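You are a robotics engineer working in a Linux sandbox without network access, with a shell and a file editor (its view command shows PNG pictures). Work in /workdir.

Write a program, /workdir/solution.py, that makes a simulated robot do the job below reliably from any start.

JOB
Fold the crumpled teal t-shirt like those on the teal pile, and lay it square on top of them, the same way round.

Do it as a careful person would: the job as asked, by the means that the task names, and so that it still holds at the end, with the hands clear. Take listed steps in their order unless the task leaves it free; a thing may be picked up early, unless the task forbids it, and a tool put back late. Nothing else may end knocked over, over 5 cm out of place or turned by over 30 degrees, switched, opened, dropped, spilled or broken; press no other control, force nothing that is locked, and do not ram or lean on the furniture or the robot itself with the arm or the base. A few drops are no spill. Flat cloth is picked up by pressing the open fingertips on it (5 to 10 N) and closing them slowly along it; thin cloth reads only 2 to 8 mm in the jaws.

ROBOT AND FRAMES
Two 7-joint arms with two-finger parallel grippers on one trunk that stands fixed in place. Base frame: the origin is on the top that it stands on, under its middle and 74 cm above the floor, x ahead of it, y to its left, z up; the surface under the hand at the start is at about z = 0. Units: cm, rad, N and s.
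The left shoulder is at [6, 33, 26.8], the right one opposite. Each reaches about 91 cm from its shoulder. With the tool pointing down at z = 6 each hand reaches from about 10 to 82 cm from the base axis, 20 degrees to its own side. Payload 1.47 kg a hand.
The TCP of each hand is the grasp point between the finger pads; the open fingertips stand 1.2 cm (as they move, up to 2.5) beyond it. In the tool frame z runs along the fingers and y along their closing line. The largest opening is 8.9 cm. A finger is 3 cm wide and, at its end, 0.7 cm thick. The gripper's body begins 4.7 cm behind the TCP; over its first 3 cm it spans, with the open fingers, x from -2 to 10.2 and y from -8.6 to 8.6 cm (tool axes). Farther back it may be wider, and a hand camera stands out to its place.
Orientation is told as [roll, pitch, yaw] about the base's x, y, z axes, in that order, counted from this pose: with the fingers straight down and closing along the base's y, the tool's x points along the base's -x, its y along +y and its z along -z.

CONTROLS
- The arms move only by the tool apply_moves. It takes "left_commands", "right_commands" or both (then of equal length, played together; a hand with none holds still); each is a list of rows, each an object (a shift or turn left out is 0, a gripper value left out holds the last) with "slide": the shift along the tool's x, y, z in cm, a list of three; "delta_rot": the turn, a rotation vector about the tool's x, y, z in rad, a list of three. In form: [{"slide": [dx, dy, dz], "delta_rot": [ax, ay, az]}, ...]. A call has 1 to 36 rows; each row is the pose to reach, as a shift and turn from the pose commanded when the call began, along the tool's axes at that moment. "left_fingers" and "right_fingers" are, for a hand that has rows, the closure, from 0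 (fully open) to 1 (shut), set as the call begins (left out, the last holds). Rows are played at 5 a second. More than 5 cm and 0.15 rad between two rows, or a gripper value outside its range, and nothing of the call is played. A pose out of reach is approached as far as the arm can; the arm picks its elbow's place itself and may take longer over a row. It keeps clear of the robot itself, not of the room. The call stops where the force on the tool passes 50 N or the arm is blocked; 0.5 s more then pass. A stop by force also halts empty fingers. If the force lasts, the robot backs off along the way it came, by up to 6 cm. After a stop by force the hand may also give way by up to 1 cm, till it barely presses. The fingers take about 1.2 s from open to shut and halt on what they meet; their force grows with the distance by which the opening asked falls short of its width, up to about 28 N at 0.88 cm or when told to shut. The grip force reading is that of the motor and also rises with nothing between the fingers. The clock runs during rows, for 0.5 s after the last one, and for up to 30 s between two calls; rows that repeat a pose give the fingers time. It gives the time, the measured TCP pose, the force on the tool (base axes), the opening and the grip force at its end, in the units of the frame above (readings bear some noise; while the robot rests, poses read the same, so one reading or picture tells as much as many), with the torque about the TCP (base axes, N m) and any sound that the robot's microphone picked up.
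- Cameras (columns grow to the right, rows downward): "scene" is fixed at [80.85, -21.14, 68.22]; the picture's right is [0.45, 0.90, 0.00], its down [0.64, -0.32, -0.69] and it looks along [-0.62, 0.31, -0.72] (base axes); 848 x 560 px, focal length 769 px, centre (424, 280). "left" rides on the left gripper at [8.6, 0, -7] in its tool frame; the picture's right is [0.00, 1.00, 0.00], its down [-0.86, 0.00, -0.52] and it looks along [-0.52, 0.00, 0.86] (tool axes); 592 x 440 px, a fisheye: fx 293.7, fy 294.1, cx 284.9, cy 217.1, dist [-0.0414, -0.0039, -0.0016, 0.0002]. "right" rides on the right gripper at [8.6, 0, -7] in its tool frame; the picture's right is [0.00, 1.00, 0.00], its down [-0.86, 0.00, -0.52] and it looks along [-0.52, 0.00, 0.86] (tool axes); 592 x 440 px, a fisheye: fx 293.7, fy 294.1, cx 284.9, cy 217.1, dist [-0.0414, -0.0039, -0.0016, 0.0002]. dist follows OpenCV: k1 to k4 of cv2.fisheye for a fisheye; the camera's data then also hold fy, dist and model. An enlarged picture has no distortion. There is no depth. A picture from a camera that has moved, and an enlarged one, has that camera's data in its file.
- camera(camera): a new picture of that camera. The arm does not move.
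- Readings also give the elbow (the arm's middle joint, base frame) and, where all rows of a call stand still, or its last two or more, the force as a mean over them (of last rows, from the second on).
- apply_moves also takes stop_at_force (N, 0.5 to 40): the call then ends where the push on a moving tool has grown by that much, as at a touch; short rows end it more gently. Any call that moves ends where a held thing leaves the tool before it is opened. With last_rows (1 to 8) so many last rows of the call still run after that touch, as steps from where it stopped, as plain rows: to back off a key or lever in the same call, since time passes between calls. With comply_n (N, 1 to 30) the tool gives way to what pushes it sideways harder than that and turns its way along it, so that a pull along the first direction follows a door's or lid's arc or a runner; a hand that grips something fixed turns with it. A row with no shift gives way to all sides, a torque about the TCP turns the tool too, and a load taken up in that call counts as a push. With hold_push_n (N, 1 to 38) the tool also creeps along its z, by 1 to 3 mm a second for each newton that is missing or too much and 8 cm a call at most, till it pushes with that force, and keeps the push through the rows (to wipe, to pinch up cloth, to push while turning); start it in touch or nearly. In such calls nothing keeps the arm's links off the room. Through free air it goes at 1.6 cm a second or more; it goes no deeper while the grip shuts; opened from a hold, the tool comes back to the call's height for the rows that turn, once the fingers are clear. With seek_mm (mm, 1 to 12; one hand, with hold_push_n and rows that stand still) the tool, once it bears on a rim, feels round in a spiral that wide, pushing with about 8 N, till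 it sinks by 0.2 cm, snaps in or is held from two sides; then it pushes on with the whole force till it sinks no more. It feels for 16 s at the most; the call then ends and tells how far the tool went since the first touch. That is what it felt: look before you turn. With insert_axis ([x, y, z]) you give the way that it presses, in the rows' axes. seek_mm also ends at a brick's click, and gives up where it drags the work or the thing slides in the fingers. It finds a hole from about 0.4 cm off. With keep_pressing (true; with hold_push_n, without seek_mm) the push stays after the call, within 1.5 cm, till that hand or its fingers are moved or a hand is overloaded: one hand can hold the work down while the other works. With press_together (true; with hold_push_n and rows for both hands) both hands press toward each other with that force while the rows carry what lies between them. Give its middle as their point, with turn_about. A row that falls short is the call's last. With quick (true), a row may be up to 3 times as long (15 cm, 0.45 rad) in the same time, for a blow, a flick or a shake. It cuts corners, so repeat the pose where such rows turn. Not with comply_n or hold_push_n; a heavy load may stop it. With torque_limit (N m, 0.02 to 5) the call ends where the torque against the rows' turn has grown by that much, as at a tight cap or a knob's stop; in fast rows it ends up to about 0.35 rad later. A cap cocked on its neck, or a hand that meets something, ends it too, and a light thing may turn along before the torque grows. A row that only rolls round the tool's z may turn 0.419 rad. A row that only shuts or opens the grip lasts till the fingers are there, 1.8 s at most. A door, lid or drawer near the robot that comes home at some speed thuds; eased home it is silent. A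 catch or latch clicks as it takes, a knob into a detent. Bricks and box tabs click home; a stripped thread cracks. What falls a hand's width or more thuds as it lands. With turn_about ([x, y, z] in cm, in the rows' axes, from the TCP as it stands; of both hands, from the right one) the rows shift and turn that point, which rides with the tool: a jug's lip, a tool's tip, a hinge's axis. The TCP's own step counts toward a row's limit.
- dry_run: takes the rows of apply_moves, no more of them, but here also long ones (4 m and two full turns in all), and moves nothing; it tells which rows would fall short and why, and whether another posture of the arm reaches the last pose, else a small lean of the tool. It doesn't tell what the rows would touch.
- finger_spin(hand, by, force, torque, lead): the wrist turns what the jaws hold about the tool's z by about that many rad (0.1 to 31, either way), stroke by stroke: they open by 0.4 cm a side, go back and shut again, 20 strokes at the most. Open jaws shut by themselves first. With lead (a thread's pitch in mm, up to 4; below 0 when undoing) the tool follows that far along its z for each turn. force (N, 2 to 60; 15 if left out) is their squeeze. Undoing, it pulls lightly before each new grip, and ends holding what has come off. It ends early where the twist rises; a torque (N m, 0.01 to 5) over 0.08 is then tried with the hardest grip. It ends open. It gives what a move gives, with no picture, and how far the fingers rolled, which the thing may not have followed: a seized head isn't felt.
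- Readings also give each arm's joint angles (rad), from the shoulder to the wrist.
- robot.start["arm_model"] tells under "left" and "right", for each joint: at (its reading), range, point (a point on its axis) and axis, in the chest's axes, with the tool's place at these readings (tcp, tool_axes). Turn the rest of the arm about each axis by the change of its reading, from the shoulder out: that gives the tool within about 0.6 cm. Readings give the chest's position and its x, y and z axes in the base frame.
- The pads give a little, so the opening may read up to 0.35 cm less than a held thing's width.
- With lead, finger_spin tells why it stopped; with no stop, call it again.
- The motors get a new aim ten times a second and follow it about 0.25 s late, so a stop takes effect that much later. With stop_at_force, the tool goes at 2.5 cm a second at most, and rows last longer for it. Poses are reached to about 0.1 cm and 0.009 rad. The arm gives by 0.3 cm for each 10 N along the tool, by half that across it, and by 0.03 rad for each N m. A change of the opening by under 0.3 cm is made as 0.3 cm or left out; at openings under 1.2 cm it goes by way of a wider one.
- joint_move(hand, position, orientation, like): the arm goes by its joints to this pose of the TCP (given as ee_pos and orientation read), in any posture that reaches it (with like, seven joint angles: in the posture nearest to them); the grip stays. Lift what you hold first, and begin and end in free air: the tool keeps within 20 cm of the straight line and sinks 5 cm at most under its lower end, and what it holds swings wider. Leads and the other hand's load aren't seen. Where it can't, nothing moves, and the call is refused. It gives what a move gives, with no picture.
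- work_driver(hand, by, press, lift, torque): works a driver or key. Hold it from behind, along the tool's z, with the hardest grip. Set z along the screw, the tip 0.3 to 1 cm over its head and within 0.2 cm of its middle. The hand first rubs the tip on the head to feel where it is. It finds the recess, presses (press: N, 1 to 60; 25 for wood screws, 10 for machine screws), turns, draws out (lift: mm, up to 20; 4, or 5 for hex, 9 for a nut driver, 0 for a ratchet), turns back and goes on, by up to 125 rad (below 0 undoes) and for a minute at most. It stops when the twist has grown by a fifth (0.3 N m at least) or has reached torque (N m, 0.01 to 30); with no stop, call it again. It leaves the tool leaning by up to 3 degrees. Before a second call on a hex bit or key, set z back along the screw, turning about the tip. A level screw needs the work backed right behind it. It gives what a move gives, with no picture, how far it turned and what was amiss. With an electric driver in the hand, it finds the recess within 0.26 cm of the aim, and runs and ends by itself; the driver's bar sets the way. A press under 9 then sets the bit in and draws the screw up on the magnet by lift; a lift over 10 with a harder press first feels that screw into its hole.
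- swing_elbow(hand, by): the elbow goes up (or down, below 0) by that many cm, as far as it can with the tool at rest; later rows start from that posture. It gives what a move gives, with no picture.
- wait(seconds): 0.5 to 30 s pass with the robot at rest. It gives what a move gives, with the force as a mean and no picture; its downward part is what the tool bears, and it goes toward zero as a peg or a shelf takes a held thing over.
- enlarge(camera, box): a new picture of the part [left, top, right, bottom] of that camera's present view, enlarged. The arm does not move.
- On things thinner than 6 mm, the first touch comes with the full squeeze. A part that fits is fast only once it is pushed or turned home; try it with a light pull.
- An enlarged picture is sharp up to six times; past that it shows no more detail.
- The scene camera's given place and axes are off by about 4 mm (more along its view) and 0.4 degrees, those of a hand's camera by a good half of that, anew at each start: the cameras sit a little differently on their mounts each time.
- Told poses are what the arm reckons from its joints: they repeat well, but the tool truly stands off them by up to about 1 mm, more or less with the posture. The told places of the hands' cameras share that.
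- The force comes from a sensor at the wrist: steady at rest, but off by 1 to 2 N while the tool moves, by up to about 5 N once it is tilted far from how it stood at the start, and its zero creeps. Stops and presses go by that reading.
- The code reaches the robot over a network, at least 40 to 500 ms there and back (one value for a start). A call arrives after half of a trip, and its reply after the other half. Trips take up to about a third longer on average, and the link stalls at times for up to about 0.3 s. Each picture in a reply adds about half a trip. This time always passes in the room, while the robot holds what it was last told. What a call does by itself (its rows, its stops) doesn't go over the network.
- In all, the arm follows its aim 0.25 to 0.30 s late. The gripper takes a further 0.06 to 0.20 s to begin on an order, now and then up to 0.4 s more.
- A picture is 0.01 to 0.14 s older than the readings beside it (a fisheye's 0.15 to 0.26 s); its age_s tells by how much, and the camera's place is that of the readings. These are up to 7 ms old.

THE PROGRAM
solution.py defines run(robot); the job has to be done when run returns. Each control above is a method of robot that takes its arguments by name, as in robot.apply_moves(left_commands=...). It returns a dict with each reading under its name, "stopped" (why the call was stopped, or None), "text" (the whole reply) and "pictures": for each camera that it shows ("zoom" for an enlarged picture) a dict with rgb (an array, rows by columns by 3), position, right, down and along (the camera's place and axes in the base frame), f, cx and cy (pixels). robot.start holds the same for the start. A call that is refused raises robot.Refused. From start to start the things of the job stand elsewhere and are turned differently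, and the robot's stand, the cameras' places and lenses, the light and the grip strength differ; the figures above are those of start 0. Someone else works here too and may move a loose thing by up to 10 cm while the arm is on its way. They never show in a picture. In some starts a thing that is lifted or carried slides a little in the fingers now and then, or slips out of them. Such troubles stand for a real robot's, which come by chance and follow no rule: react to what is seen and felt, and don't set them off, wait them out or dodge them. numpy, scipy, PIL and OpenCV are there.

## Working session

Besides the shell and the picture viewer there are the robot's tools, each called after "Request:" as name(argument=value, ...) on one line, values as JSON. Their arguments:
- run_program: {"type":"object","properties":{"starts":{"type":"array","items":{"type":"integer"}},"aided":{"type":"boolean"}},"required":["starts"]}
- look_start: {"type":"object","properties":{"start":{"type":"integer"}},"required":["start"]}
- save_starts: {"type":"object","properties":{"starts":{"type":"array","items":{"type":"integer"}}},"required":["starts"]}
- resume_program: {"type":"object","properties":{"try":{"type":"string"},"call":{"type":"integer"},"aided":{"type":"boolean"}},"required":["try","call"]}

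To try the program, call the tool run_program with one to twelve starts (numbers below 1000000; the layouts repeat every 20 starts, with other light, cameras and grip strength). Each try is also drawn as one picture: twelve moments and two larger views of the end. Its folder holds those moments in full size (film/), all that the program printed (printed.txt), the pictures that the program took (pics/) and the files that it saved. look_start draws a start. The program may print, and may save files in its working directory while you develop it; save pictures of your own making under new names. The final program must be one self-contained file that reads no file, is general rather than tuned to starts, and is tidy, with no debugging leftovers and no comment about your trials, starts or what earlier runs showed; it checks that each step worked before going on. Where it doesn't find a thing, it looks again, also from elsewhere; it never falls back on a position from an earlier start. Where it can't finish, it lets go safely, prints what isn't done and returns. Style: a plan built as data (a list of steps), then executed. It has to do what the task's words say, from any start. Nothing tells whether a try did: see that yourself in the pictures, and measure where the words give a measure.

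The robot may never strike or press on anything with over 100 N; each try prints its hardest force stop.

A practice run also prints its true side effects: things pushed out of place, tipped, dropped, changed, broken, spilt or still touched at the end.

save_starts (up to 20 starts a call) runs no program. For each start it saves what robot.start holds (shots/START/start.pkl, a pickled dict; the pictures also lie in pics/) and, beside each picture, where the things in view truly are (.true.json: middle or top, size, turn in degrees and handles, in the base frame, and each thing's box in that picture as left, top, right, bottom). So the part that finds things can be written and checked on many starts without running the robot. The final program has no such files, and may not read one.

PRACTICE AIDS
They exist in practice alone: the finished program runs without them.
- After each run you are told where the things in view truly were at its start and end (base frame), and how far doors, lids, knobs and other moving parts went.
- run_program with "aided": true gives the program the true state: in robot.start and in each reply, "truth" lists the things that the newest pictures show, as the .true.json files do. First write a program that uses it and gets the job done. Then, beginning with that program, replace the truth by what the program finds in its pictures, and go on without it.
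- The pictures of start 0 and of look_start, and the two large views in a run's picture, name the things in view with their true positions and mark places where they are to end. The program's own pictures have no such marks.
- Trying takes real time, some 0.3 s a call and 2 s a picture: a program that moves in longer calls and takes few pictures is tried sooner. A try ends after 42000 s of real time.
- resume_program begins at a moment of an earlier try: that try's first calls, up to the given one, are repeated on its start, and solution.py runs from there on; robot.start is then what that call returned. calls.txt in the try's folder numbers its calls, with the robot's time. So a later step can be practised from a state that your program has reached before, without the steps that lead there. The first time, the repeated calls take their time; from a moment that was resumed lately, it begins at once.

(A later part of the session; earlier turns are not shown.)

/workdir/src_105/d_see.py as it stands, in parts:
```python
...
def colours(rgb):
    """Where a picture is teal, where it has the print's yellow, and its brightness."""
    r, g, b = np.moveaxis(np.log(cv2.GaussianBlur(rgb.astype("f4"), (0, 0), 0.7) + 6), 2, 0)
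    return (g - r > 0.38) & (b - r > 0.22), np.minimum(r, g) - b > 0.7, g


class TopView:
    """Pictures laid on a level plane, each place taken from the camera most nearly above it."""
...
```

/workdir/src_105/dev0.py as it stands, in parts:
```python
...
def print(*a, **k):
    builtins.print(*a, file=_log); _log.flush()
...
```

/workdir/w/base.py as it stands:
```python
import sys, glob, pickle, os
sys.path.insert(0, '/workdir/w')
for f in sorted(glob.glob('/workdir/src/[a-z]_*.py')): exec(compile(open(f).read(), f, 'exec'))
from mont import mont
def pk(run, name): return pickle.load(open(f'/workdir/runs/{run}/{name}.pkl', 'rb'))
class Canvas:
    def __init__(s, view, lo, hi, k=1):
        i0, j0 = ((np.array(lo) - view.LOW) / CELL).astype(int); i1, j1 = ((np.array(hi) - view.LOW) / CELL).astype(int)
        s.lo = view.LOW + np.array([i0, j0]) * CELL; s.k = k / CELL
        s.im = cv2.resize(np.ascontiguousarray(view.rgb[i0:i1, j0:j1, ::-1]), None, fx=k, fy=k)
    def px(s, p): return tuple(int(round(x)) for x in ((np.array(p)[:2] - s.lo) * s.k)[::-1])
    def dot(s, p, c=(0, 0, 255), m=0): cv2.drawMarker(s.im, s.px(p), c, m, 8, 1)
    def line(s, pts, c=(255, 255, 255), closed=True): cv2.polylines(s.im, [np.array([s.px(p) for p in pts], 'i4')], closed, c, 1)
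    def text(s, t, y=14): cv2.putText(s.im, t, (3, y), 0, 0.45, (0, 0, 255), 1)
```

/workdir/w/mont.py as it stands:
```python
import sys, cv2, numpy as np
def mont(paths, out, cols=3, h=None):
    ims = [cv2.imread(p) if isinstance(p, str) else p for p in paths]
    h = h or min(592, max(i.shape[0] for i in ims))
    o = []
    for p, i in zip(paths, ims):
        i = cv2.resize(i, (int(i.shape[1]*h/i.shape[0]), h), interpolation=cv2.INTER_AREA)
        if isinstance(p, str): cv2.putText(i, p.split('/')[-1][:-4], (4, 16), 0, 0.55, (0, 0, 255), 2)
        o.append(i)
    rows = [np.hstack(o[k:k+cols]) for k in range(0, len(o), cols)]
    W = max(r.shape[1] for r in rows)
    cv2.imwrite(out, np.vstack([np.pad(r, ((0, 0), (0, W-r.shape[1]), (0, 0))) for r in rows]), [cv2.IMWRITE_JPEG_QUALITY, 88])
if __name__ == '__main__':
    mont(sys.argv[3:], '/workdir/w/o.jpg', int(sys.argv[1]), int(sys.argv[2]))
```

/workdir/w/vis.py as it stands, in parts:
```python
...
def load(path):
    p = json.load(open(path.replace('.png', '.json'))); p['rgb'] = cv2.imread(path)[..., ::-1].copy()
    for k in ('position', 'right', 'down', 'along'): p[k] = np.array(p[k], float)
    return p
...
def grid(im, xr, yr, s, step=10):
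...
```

View /workdir/w/o.jpg

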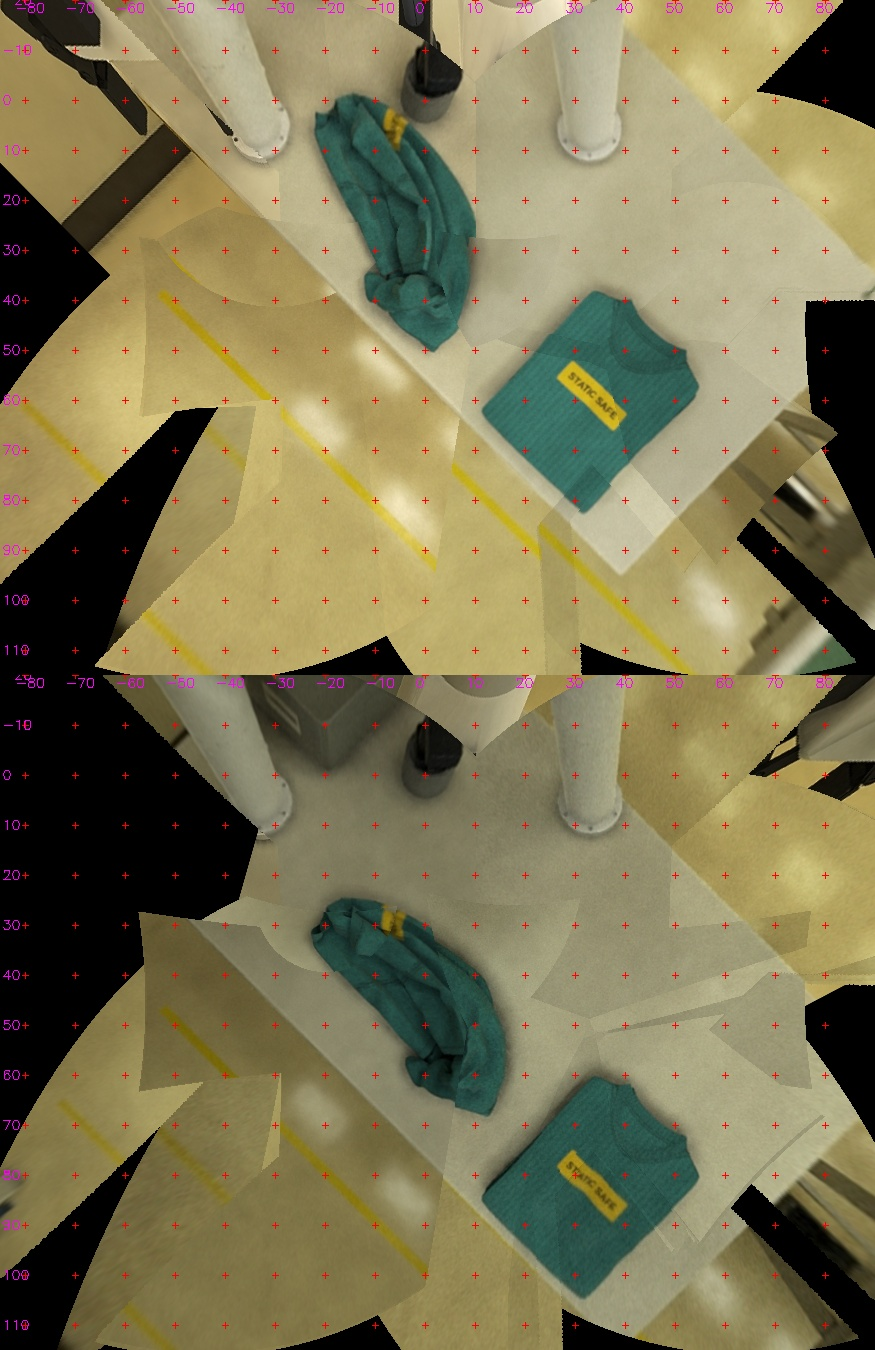

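View /workdir/runs/090_start337/film.png

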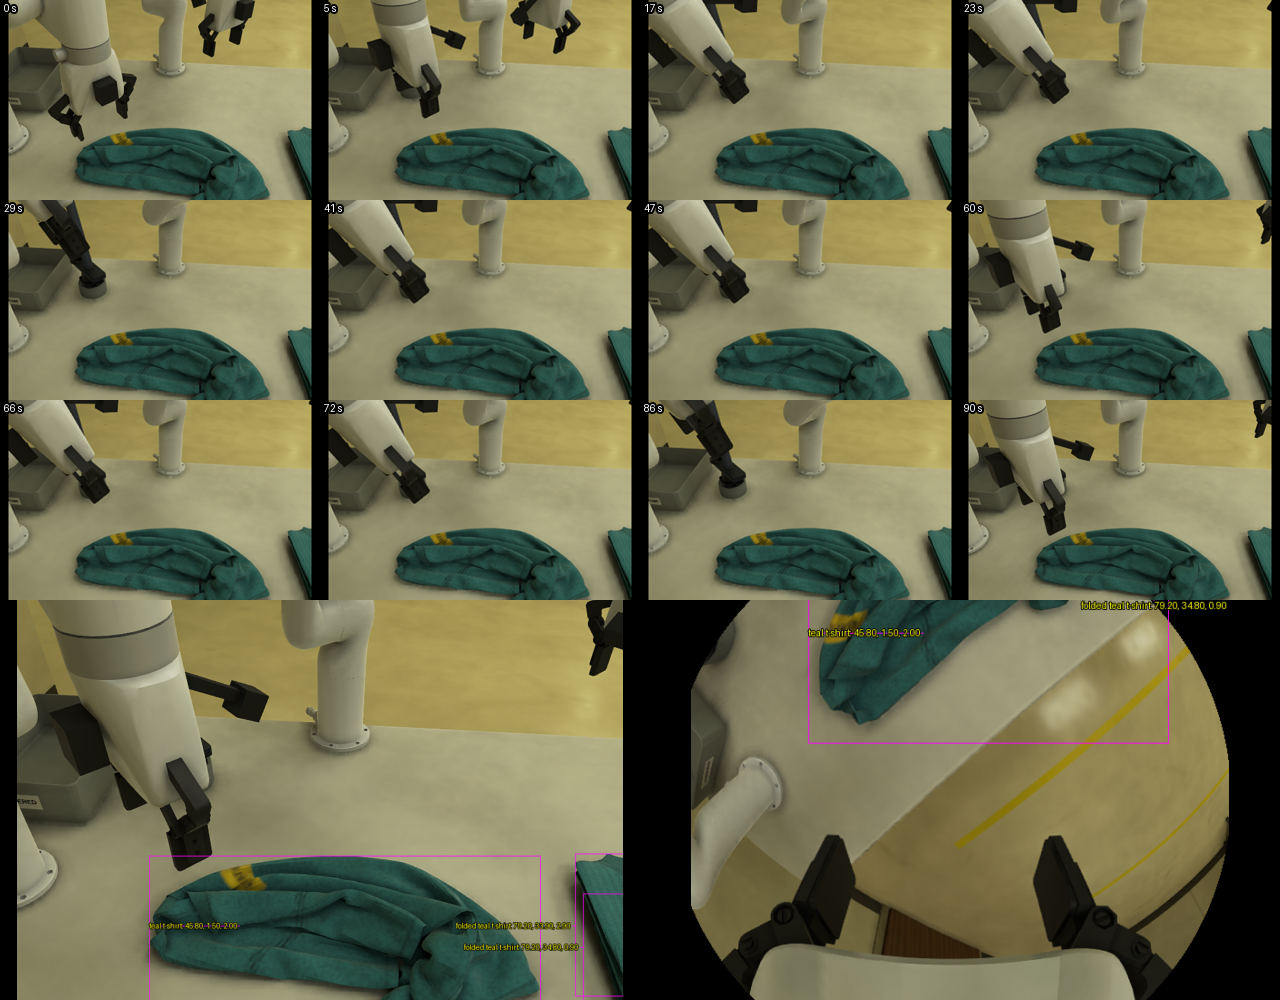

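View /workdir/runs/090_start345/film.png

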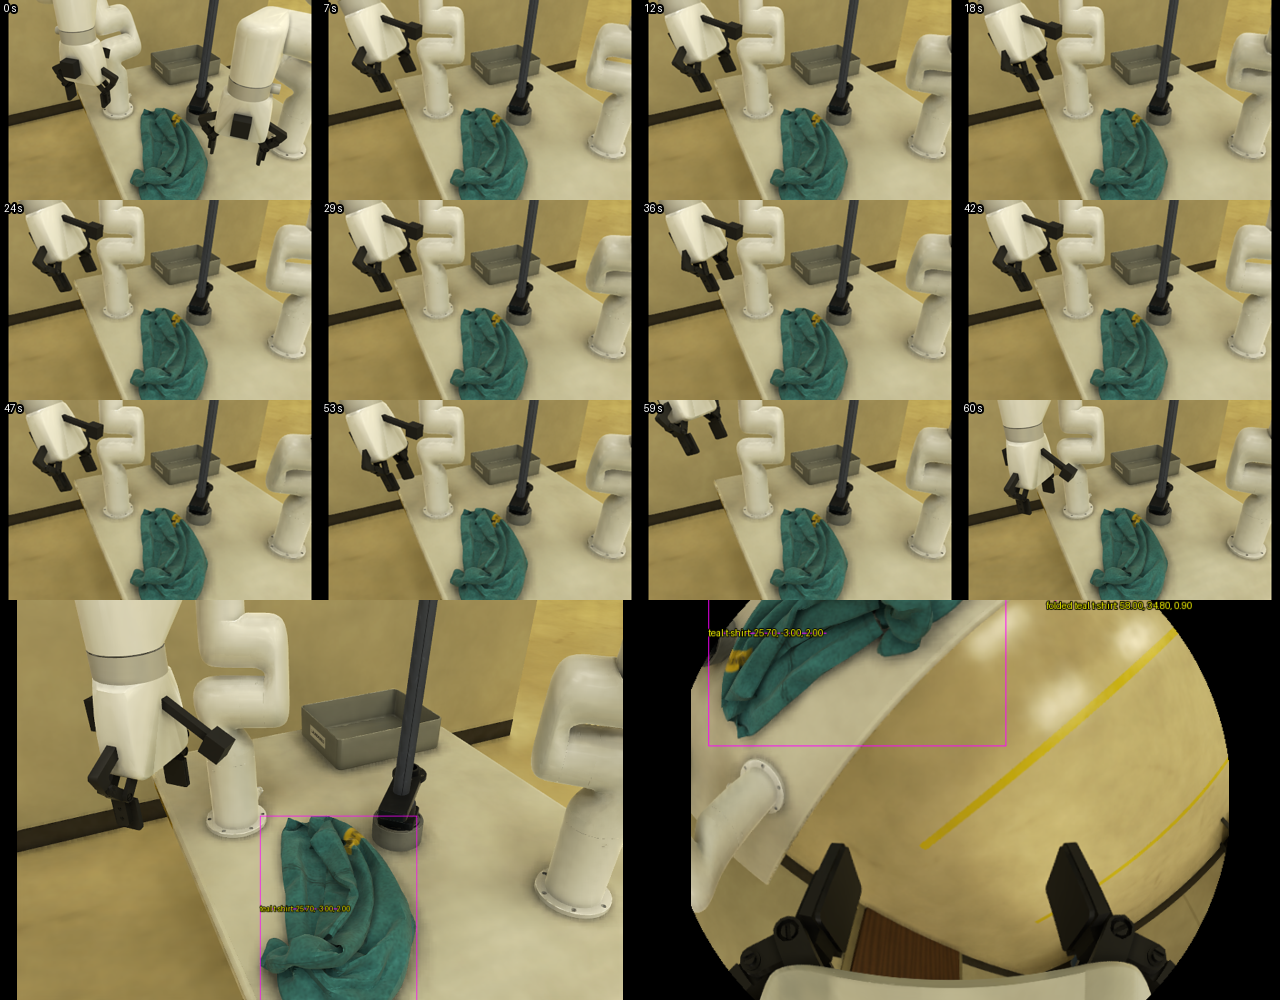

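Request:
run_program(starts=[400,401,402,403,404,405,406,407,408,409,410,411], aided=false)

```text
start 400: the program ran to its end; ended at 230 s after 137 calls; force stops 0; side effects: none; picture: runs/108_start400/film.png
truly, at the start (base frame, cm): teal t-shirt middle [47.2, 4.0, 2.0], its own corners (two of the hem, then the upper outer ends) [[60.3, 6.1, 0.2], [56.1, 9.0, 0.2], [55.6, 5.8, 0.5], [50.9, 10.1, 6.8]], the middle of its top edge [44.0, -20.5, 0.8], 26% lying open; folded teal t-shirt middle [47.0, 45.0, 2.9], turned 91.0 degrees; folded teal t-shirt middle [46.4, 45.7, 0.9], turned 89.0 degrees
truly, at the end (base frame, cm): teal t-shirt middle [49.5, 45.6, 5.2], its own corners (two of the hem, then the upper outer ends) [[37.0, 38.0, 5.2], [37.3, 55.3, 5.4], [44.0, 61.8, 1.5], [41.7, 45.9, 4.7]], the middle of its top edge [30.6, 46.2, 4.1], 31% lying open; folded teal t-shirt middle [47.0, 45.0, 2.9], turned 91.0 degrees; folded teal t-shirt middle [46.4, 45.7, 0.9], turned 89.0 degrees

start 401: the program ran to its end; ended at 266 s after 142 calls; force stops 0; side effects: none; picture: runs/108_start401/film.png
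truly, at the start (base frame, cm): teal t-shirt middle [46.5, -11.9, 2.0], its own corners (two of the hem, then the upper outer ends) [[59.4, -9.2, 0.2], [55.0, -6.5, 0.2], [54.7, -9.7, 0.5], [49.8, -5.7, 6.8]], the middle of its top edge [44.5, -36.6, 0.8], 26% lying open; folded teal t-shirt middle [42.0, 34.9, 2.9], turned 91.0 degrees
truly, at the end (base frame, cm): teal t-shirt middle [43.9, 34.7, 5.2], its own corners (two of the hem, then the upper outer ends) [[32.0, 24.7, 4.1], [33.6, 46.0, 5.1], [35.7, 32.8, 4.4], [36.4, 36.3, 5.2]], the middle of its top edge [25.6, 36.0, 4.1], 30% lying open; folded teal t-shirt middle [42.0, 34.9, 2.9], turned 91.0 degrees; folded teal t-shirt middle [41.4, 35.7, 0.9], turned 89.0 degrees

start 402: the program ran to its end; ended at 236 s after 142 calls; force stops 0; side effects: none; picture: runs/108_start402/film.png
truly, at the start (base frame, cm): teal t-shirt middle [48.5, 1.2, 2.0], its own corners (two of the hem, then the upper outer ends) [[61.0, 5.4, 0.2], [56.3, 7.6, 0.2], [56.4, 4.4, 0.5], [51.0, 7.8, 6.8]], the middle of its top edge [49.3, -23.5, 0.8], 26% lying open; folded teal t-shirt middle [47.0, 45.0, 2.9], turned 91.0 degrees; folded teal t-shirt middle [46.4, 45.7, 0.9], turned 89.0 degrees
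truly, at the end (base frame, cm): teal t-shirt middle [49.2, 45.6, 5.1], its own corners (two of the hem, then the upper outer ends) [[37.6, 40.5, 4.7], [36.9, 54.7, 4.5], [43.8, 47.6, 4.4], [40.1, 48.2, 5.5]], the middle of its top edge [30.6, 45.8, 4.1], 31% lying open; folded teal t-shirt middle [47.0, 45.0, 2.9], turned 91.0 degrees; folded teal t-shirt middle [46.4, 45.7, 0.9], turned 89.0 degrees

start 403: the program ran to its end; ended at 266 s after 154 calls; force stops 0; side effects: none; picture: runs/108_start403/film.png
truly, at the start (base frame, cm): teal t-shirt middle [51.4, -4.4, 2.0], its own corners (two of the hem, then the upper outer ends) [[64.6, -3.5, 0.2], [60.6, -0.2, 0.2], [59.9, -3.4, 0.5], [55.6, 1.3, 6.8]], the middle of its top edge [46.0, -28.6, 0.8], 26% lying open
truly, at the end (base frame, cm): teal t-shirt middle [48.2, 45.5, 5.2], its own corners (two of the hem, then the upper outer ends) [[34.4, 39.4, 5.2], [36.0, 56.0, 5.1], [43.8, 46.4, 4.4], [39.8, 47.9, 5.8]], the middle of its top edge [31.0, 45.8, 4.1], 29% lying open; folded teal t-shirt middle [47.0, 45.0, 2.9], turned 91.0 degrees; folded teal t-shirt middle [46.4, 45.7, 0.9], turned 89.0 degrees

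start 404: the program ran to its end; ended at 242 s after 141 calls; force stops 0; side effects: none; picture: runs/108_start404/film.png
truly, at the start (base frame, cm): teal t-shirt middle [47.1, 2.4, 2.0], its own corners (two of the hem, then the upper outer ends) [[60.2, 3.5, 0.2], [56.3, 6.8, 0.2], [55.5, 3.5, 0.5], [51.2, 8.2, 6.8]], the middle of its top edge [41.9, -21.8, 0.8], 26% lying open
truly, at the end (base frame, cm): teal t-shirt middle [47.9, 50.1, 5.4], its own corners (two of the hem, then the upper outer ends) [[35.8, 42.9, 4.5], [32.3, 55.8, 4.6], [45.4, 51.4, 4.4], [45.6, 47.3, 4.4]], the middle of its top edge [30.2, 48.8, 4.1], 29% lying open; folded teal t-shirt middle [47.0, 49.9, 2.9], turned 91.0 degrees; folded teal t-shirt middle [46.4, 50.7, 0.9], turned 89.0 degrees

start 405: the program ran to its end; ended at 25 s after 19 calls; force stops 0; side effects: none; picture: runs/108_start405/film.png
truly, at the start (base frame, cm): teal t-shirt middle [25.7, -3.0, 2.0], its own corners (two of the hem, then the upper outer ends) [[35.5, -11.9, 0.2], [35.2, -6.7, 0.2], [32.3, -8.4, 0.5], [32.8, -2.0, 6.8]], the middle of its top edge [4.5, -15.7, 0.8], 26% lying open; folded teal t-shirt middle [58.0, 33.9, 2.9], turned 46.0 degrees; folded teal t-shirt middle [58.0, 34.8, 0.9], turned 44.0 degrees
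truly, at the end (base frame, cm): teal t-shirt middle [25.7, -3.0, 2.0], its own corners (two of the hem, then the upper outer ends) [[35.5, -11.9, 0.2], [35.2, -6.7, 0.2], [32.3, -8.4, 0.5], [32.8, -2.0, 6.8]], the middle of its top edge [4.5, -15.7, 0.8], 26% lying open; folded teal t-shirt middle [58.0, 33.9, 2.9], turned 46.0 degrees; folded teal t-shirt middle [58.0, 34.8, 0.9], turned 44.0 degrees
Gave up: there is no room to spread the shirt between the pile and the robot. Not done: choose a place to fold; hang the shirt up by one side; lay it out face down; fold the far side in; hang it smooth; fold the near side in; turn the sleeve in; bring the hem within reach; fold the hem up; lay the shirt on the pile; draw it square.

start 406: the program ran to its end; ended at 279 s after 155 calls; force stops 0; side effects: none; picture: runs/108_start406/film.png
truly, at the start (base frame, cm): teal t-shirt middle [49.4, -3.4, 2.0], its own corners (two of the hem, then the upper outer ends) [[62.5, -1.5, 0.2], [58.3, 1.5, 0.2], [57.7, -1.7, 0.5], [53.1, 2.7, 6.8]], the middle of its top edge [45.8, -27.9, 0.8], 26% lying open; folded teal t-shirt middle [47.0, 45.0, 2.9], turned 91.0 degrees; folded teal t-shirt middle [46.4, 45.7, 0.9], turned 89.0 degrees
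truly, at the end (base frame, cm): teal t-shirt middle [49.8, 44.9, 5.6], its own corners (two of the hem, then the upper outer ends) [[36.1, 39.1, 4.8], [38.4, 53.6, 4.0], [46.0, 43.7, 4.2], [41.9, 46.6, 5.4]], the middle of its top edge [31.6, 44.4, 4.1], 29% lying open; folded teal t-shirt middle [47.0, 45.0, 2.9], turned 91.0 degrees; folded teal t-shirt middle [46.4, 45.7, 0.9], turned 89.0 degrees

start 407: the program ran to its end; ended at 226 s after 140 calls; force stops 0; side effects: none; picture: runs/108_start407/film.png
truly, at the start (base frame, cm): teal t-shirt middle [49.2, -9.0, 2.0], its own corners (two of the hem, then the upper outer ends) [[62.4, -8.9, 0.2], [58.7, -5.4, 0.2], [57.7, -8.5, 0.5], [53.7, -3.5, 6.8]], the middle of its top edge [42.3, -32.8, 0.8], 26% lying open; folded teal t-shirt middle [47.0, 35.0, 2.9], turned 91.0 degrees; folded teal t-shirt middle [46.4, 35.7, 0.9], turned 89.0 degrees
truly, at the end (base frame, cm): teal t-shirt middle [47.6, 34.7, 5.3], its own corners (two of the hem, then the upper outer ends) [[30.5, 28.6, 4.3], [35.0, 43.7, 5.4], [43.7, 32.9, 5.1], [45.7, 40.5, 6.5]], the middle of its top edge [30.9, 33.9, 4.1], 27% lying open; folded teal t-shirt middle [46.3, 35.1, 2.9], turned 90.0 degrees; folded teal t-shirt middle [45.9, 35.8, 0.9], turned 88.0 degrees

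start 408: the program ran to its end; ended at 248 s after 139 calls; force stops 0; side effects: none; picture: runs/108_start408/film.png
truly, at the start (base frame, cm): teal t-shirt middle [43.0, 5.1, 2.0], its own corners (two of the hem, then the upper outer ends) [[55.2, 10.2, 0.2], [50.4, 12.1, 0.2], [50.7, 8.8, 0.5], [45.1, 11.9, 6.8]], the middle of its top edge [45.5, -19.5, 0.8], 26% lying open; folded teal t-shirt middle [42.0, 49.9, 2.9], turned 91.0 degrees; folded teal t-shirt middle [41.4, 50.7, 0.9], turned 89.0 degrees
truly, at the end (base frame, cm): teal t-shirt middle [44.1, 50.7, 5.2], its own corners (two of the hem, then the upper outer ends) [[30.5, 44.0, 4.4], [31.2, 57.4, 4.5], [41.2, 54.4, 4.4], [35.2, 49.4, 4.6]], the middle of its top edge [25.9, 50.9, 4.1], 30% lying open; folded teal t-shirt middle [42.0, 49.9, 2.9], turned 91.0 degrees; folded teal t-shirt middle [41.4, 50.7, 0.9], turned 89.0 degrees

start 409: the program ran to its end; ended at 282 s after 143 calls; force stops 0; side effects: none; picture: runs/108_start409/film.png
truly, at the start (base frame, cm): teal t-shirt middle [47.6, -0.4, 2.0], its own corners (two of the hem, then the upper outer ends) [[60.8, -1.4, 0.2], [57.3, 2.5, 0.2], [56.1, -0.6, 0.5], [52.5, 4.7, 6.8]], the middle of its top edge [38.8, -23.5, 0.8], 26% lying open; folded teal t-shirt middle [47.0, 45.0, 2.9], turned 91.0 degrees; folded teal t-shirt middle [46.4, 45.7, 0.9], turned 89.0 degrees
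truly, at the end (base frame, cm): teal t-shirt middle [48.5, 44.6, 5.0], its own corners (two of the hem, then the upper outer ends) [[36.0, 39.0, 4.6], [36.1, 51.4, 4.6], [41.0, 42.7, 4.4], [39.8, 49.3, 5.3]], the middle of its top edge [29.9, 44.8, 4.1], 30% lying open; folded teal t-shirt middle [47.0, 45.0, 2.9], turned 91.0 degrees; folded teal t-shirt middle [46.4, 45.7, 0.9], turned 89.0 degrees

start 410: the program ran to its end; ended at 252 s after 143 calls; force stops 0; side effects: none; picture: runs/108_start410/film.png
truly, at the start (base frame, cm): teal t-shirt middle [45.5, -2.1, 2.0], its own corners (two of the hem, then the upper outer ends) [[58.3, 0.7, 0.2], [53.9, 3.4, 0.2], [53.7, 0.1, 0.5], [48.7, 4.2, 6.8]], the middle of its top edge [43.7, -26.8, 0.8], 26% lying open; folded teal t-shirt middle [47.0, 45.0, 2.9], turned 91.0 degrees; folded teal t-shirt middle [46.4, 45.7, 0.9], turned 89.0 degrees
truly, at the end (base frame, cm): teal t-shirt middle [50.3, 45.3, 5.3], its own corners (two of the hem, then the upper outer ends) [[38.0, 36.9, 4.1], [37.3, 53.9, 4.7], [44.3, 46.3, 4.4], [45.2, 46.3, 5.8]], the middle of its top edge [32.1, 44.4, 4.1], 30% lying open; folded teal t-shirt middle [47.0, 45.0, 2.9], turned 91.0 degrees; folded teal t-shirt middle [46.4, 45.7, 0.9], turned 89.0 degrees

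start 411: the program ran to its end; ended at 266 s after 139 calls; force stops 0; side effects: none; picture: runs/108_start411/film.png
truly, at the start (base frame, cm): teal t-shirt middle [44.0, 2.6, 2.0], its own corners (two of the hem, then the upper outer ends) [[57.2, 3.2, 0.2], [53.3, 6.6, 0.2], [52.5, 3.5, 0.5], [48.2, 8.3, 6.8]], the middle of its top edge [38.1, -21.4, 0.8], 26% lying open; folded teal t-shirt middle [42.0, 44.9, 2.9], turned 91.0 degrees
truly, at the end (base frame, cm): teal t-shirt middle [44.5, 45.2, 5.2], its own corners (two of the hem, then the upper outer ends) [[31.6, 39.0, 5.1], [32.0, 52.8, 5.0], [39.8, 46.0, 5.0], [36.9, 46.4, 6.1]], the middle of its top edge [26.0, 45.5, 4.1], 30% lying open; folded teal t-shirt middle [42.0, 44.9, 2.9], turned 91.0 degrees; folded teal t-shirt middle [41.4, 45.7, 0.9], turned 89.0 degrees
```

```bash
cd /workdir; cat w/fin.py; cat w/pre.py; cat w/lk.py; tail -n 5 runs/108_*/printed.txt | cut -c1-200; python3 w/fin.py $(ls -d runs/108_* | grep -v 405)
```

```text
"""fin.py runs...: final pile, ortho-rectified by its own relief, pile box (true centre) and +-2.5 box; prints edges"""
exec(open('/workdir/w/base.py').read())
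from vis import load
import re
ims=[]
for r in sys.argv[1:]:
    log=open(f'{r}/log.txt').read() if os.path.exists(f'{r}/log.txt') else ''
    if 'on the pile; draw' in open(f'{r}/printed.txt').read(): print(r,'no end'); continue
    ps=pickle.load(open(sorted(glob.glob(f'{r}/pile*.pkl'))[int(os.environ.get('K',-1))],'rb')) if glob.glob(f'{r}/pile*.pkl') else [load(f) for f in sorted(glob.glob(f'{r}/pics/*_left.png'))[-2:]]
    t=re.findall(r'TRUTH.* neck (\[.*?\]) open \S+ top (\S+) pile \((\[.*?\]), (\S+)\)',log)
    if t: neck,top,c,yaw=map(eval,t[-1]); c=np.array(c[:2]); a=np.radians(yaw-90)
    else:
        c=np.array({1:(42,35),4:(47,50),7:(47,35),8:(42,50),16:(42,50),19:(42,50),11:(42,45),12:(37,45),18:(47,50)}.get(int(r.split('start')[1])%20,(47,45)),float); a=np.radians(1); neck=None; top=0
    F=Frame(c,np.array([np.cos(a),np.sin(a)]))
    g=cells((-23,-19),(23,19),0.125); xy=c+g[...,:1]*F.u+g[...,1:]*F.v
    hxy,h=relief(ps,c,24,0.8)
    H=map_coordinates(h,np.moveaxis((xy-hxy[0,0])/0.125,2,0),order=0,mode='nearest')
    Z=np.interp(g[...,0],[-17,-10,0,17],[4.6,5.5,5.8,6.0])
    w=np.clip((g[...,0]+3)/6,0,1)[...,None]
    L=[cv2.remap(p['rgb'],*project(p,np.dstack([xy,Z])),cv2.INTER_CUBIC) for p in ps]
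    im=np.where(g[...,:1]<0,L[0],L[-1]); teal,yel,_=colours(im)
    m=cv2.morphologyEx((teal|yel).astype('u1'),cv2.MORPH_CLOSE,np.ones((7,7)))>0; m=cv2.morphologyEx(m.astype('u1'),cv2.MORPH_OPEN,np.ones((3,3)))>0
    p=g[m]; lo,hi=p.min(0),p.max(0); core=cv2.erode(m.astype('u1'),np.ones((49,49)))>0
    print(r[5:],'u %.1f..%.1f (%.1f) v %.1f..%.1f (%.1f) fill %.2f'%(lo[0],hi[0],hi[0]-lo[0],lo[1],hi[1],hi[1]-lo[1],m.sum()*0.125**2/np.prod(hi-lo)),'h',np.percentile(H[core],[10,50,90]).round(1),'top',top,'neck',neck and F.local(np.array(neck[:2])).round(1))
    im=np.ascontiguousarray(np.clip(im*(np.array([65,145,130])/np.median(im[teal],0)),0,255).astype('u1')[...,::-1])
    for e,col in ((0,(255,255,255)),(2.5,(0,0,255))):
        cv2.rectangle(im,(int((19-14-e)*8),int((23-17.2-e)*8)),(int((19+14+e)*8),int((23+17.8+e)*8)),col,1)
    cv2.putText(im,r[5:],(4,14),0,0.5,(0,0,255),1); ims.append(im)
mont(ims,'/workdir/w/o.jpg',6,300)
"""pre.py runs: collar end of the packet at each look after the lay-down"""
exec(open('/workdir/w/base.py').read())
from vis import load
ims=[]
for r in sys.argv[1:]:
    c=np.array({1:(42,35),4:(47,50),7:(47,35),8:(42,50),16:(42,50),19:(42,50),11:(42,45),12:(37,45),18:(47,50)}.get(int(r.split('start')[1])%20,(47,45)),float)
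    fs=sorted(glob.glob(f'{r}/pics/*.png')); last=max(i for i,f in enumerate(fs) if 'right' in f); fs=fs[last+1:]; fs=fs[len(fs)%2:]
    for k in eval(os.environ.get('K','[0,-2]')):
        p=load(fs[k]); g=cells((-21,-18),(5,18),0.1); im=cv2.remap(p['rgb'],*project(p,np.dstack([c+g,np.interp(g[...,0],[-17,-10,0],[4.3,5.5,5.8])])),cv2.INTER_CUBIC)
        im=np.ascontiguousarray(np.clip(im*(np.array([65,145,130])/np.median(im[colours(im)[0]],0)),0,255).astype('u1')[...,::-1])
        for a in (-15,-10,-5,0): cv2.line(im,(0,(a+21)*10),(12,(a+21)*10),(0,0,255),1); cv2.line(im,(348,(a+21)*10),(360,(a+21)*10),(0,0,255),1)
        cv2.putText(im,r[-3:]+' %d'%k,(4,14),0,0.5,(0,0,255),1); ims.append(im)
mont(ims,'/workdir/w/o.jpg',4,260)
"""lk.py K[,K] runs...: top view of the K-th saved look"""
exec(open('/workdir/w/base.py').read())
from vis import grid
ims=[]; lo,hi=(8,-58),(70,32)
for r in sys.argv[2:]:
    fs=sorted(glob.glob(f'{r}/look*.pkl'))
    for k in sys.argv[1].split(','):
        try: ps=pickle.load(open(fs[int(k)],'rb'))
        except IndexError: continue
        for p in ps:
            tl=colours(p['rgb'])[0]
            if tl.sum()>500: p['rgb']=np.clip(p['rgb']*(np.array([65,145,130])/np.median(p['rgb'][tl],0)),0,255).astype('u1')
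        c=Canvas(TopView(ps,0.6),lo,hi); c.im=grid(c.im,(lo[0],hi[0]),(lo[1],hi[1]),5); c.text(os.path.basename(r)+' '+k,30); ims.append(c.im)
mont(ims,'/workdir/w/o.jpg',(6 if len(ims)>12 else 4) if len(ims)>2 else 2,(215 if len(ims)>12 else 280) if len(ims)>2 else 400)
==> runs/108_start400/printed.txt <==

==> runs/108_start401/printed.txt <==

==> runs/108_start402/printed.txt <==

==> runs/108_start403/printed.txt <==

==> runs/108_start404/printed.txt <==

==> runs/108_start405/printed.txt <==
Gave up: there is no room to spread the shirt between the pile and the robot. Not done: choose a place to fold; hang the shirt up by one side; lay it out face down; fold the far side in; hang it smoot

==> runs/108_start406/printed.txt <==

==> runs/108_start407/printed.txt <==

==> runs/108_start408/printed.txt <==

==> runs/108_start409/printed.txt <==

==> runs/108_start410/printed.txt <==

==> runs/108_start411/printed.txt <==
108_start400 u -17.8..19.6 (37.4) v -14.8..16.6 (31.4) fill 0.89 h [5.2 6.6 7.4] top 0 neck None
108_start401 u -17.8..19.5 (37.2) v -14.5..13.9 (28.4) fill 0.92 h [5. 6. 7.] top 0 neck None
108_start402 u -18.1..19.2 (37.4) v -14.1..15.9 (30.0) fill 0.92 h [5.  5.8 6.4] top 0 neck None
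108_start403 u -17.4..18.5 (35.9) v -13.8..16.1 (29.9) fill 0.91 h [5.  5.8 6.6] top 0 neck None
108_start404 u -17.5..18.9 (36.4) v -15.0..15.9 (30.9) fill 0.84 h [5.8 6.8 7.8] top 0 neck None
108_start406 u -16.5..19.1 (35.6) v -13.9..14.5 (28.4) fill 0.93 h [4.8 6.2 7.2] top 0 neck None
108_start407 u -18.5..16.8 (35.2) v -13.8..14.8 (28.5) fill 0.89 h [5.4 6.2 7. ] top 0 neck None
108_start408 u -17.5..19.0 (36.5) v -13.5..14.9 (28.4) fill 0.93 h [4.2 5.2 6.2] top 0 neck None
108_start409 u -18.6..18.9 (37.5) v -14.1..13.8 (27.9) fill 0.93 h [5.2 5.6 6.2] top 0 neck None
108_start410 u -16.9..19.8 (36.6) v -14.9..14.5 (29.4) fill 0.92 h [4.8 6.  7.4] top 0 neck None
108_start411 u -17.8..19.2 (37.0) v -15.1..14.8 (29.9) fill 0.89 h [5.2 6.4 7.2] top 0 neck None
```

View /workdir/w/o.jpg

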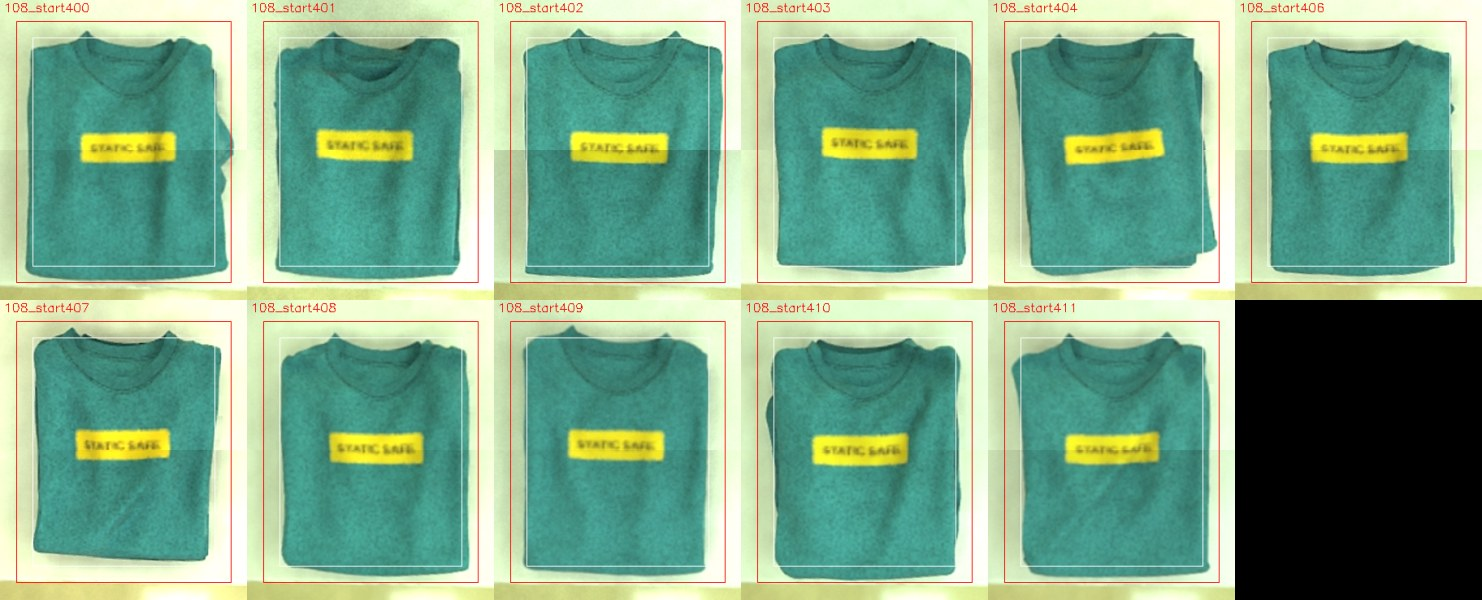

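```bash
cd /workdir && cat > w/seq.py <<'E'
"""seq.py runs: every two-hand look of a tidy run"""
exec(open('/workdir/w/base.py').read())
from vis import load, grid
ims=[]; lo,hi=(5,-50),(68,34)
def looks(r):
    fs=sorted(glob.glob(f'{r}/pics/*.png')); return [[load(fs[i-1]),load(f)] for i,f in enumerate(fs) if 'right' in f and '/000_' not in f and 'left' in fs[i-1] and load(f)['position'][2]>35]
if __name__=='__main__':
  sel=eval(os.environ.get('K','[-4,-3,-2,-1]'))
  for r in sys.argv[1:]:
    L=looks(r); print(r,len(L))
    for k in sel:
        ps=L[k]
        for p in ps:
            tl=colours(p['rgb'])[0]
            if tl.sum()>500: p['rgb']=np.clip(p['rgb']*(np.array([65,145,130])/np.median(p['rgb'][tl],0)),0,255).astype('u1')
        c=Canvas(TopView(ps,0.6),lo,hi); c.im=grid(c.im,(lo[0],hi[0]),(lo[1],hi[1]),5); c.text(os.path.basename(r)+' %d'%k,30); ims.append(c.im)
  mont(ims,'/workdir/w/o.jpg',4,280)
E
python3 w/seq.py runs/108_start400 runs/108_start404 runs/108_start408 runs/108_start409
```

```text
runs/108_start400 8
runs/108_start404 7
runs/108_start408 7
runs/108_start409 7
```

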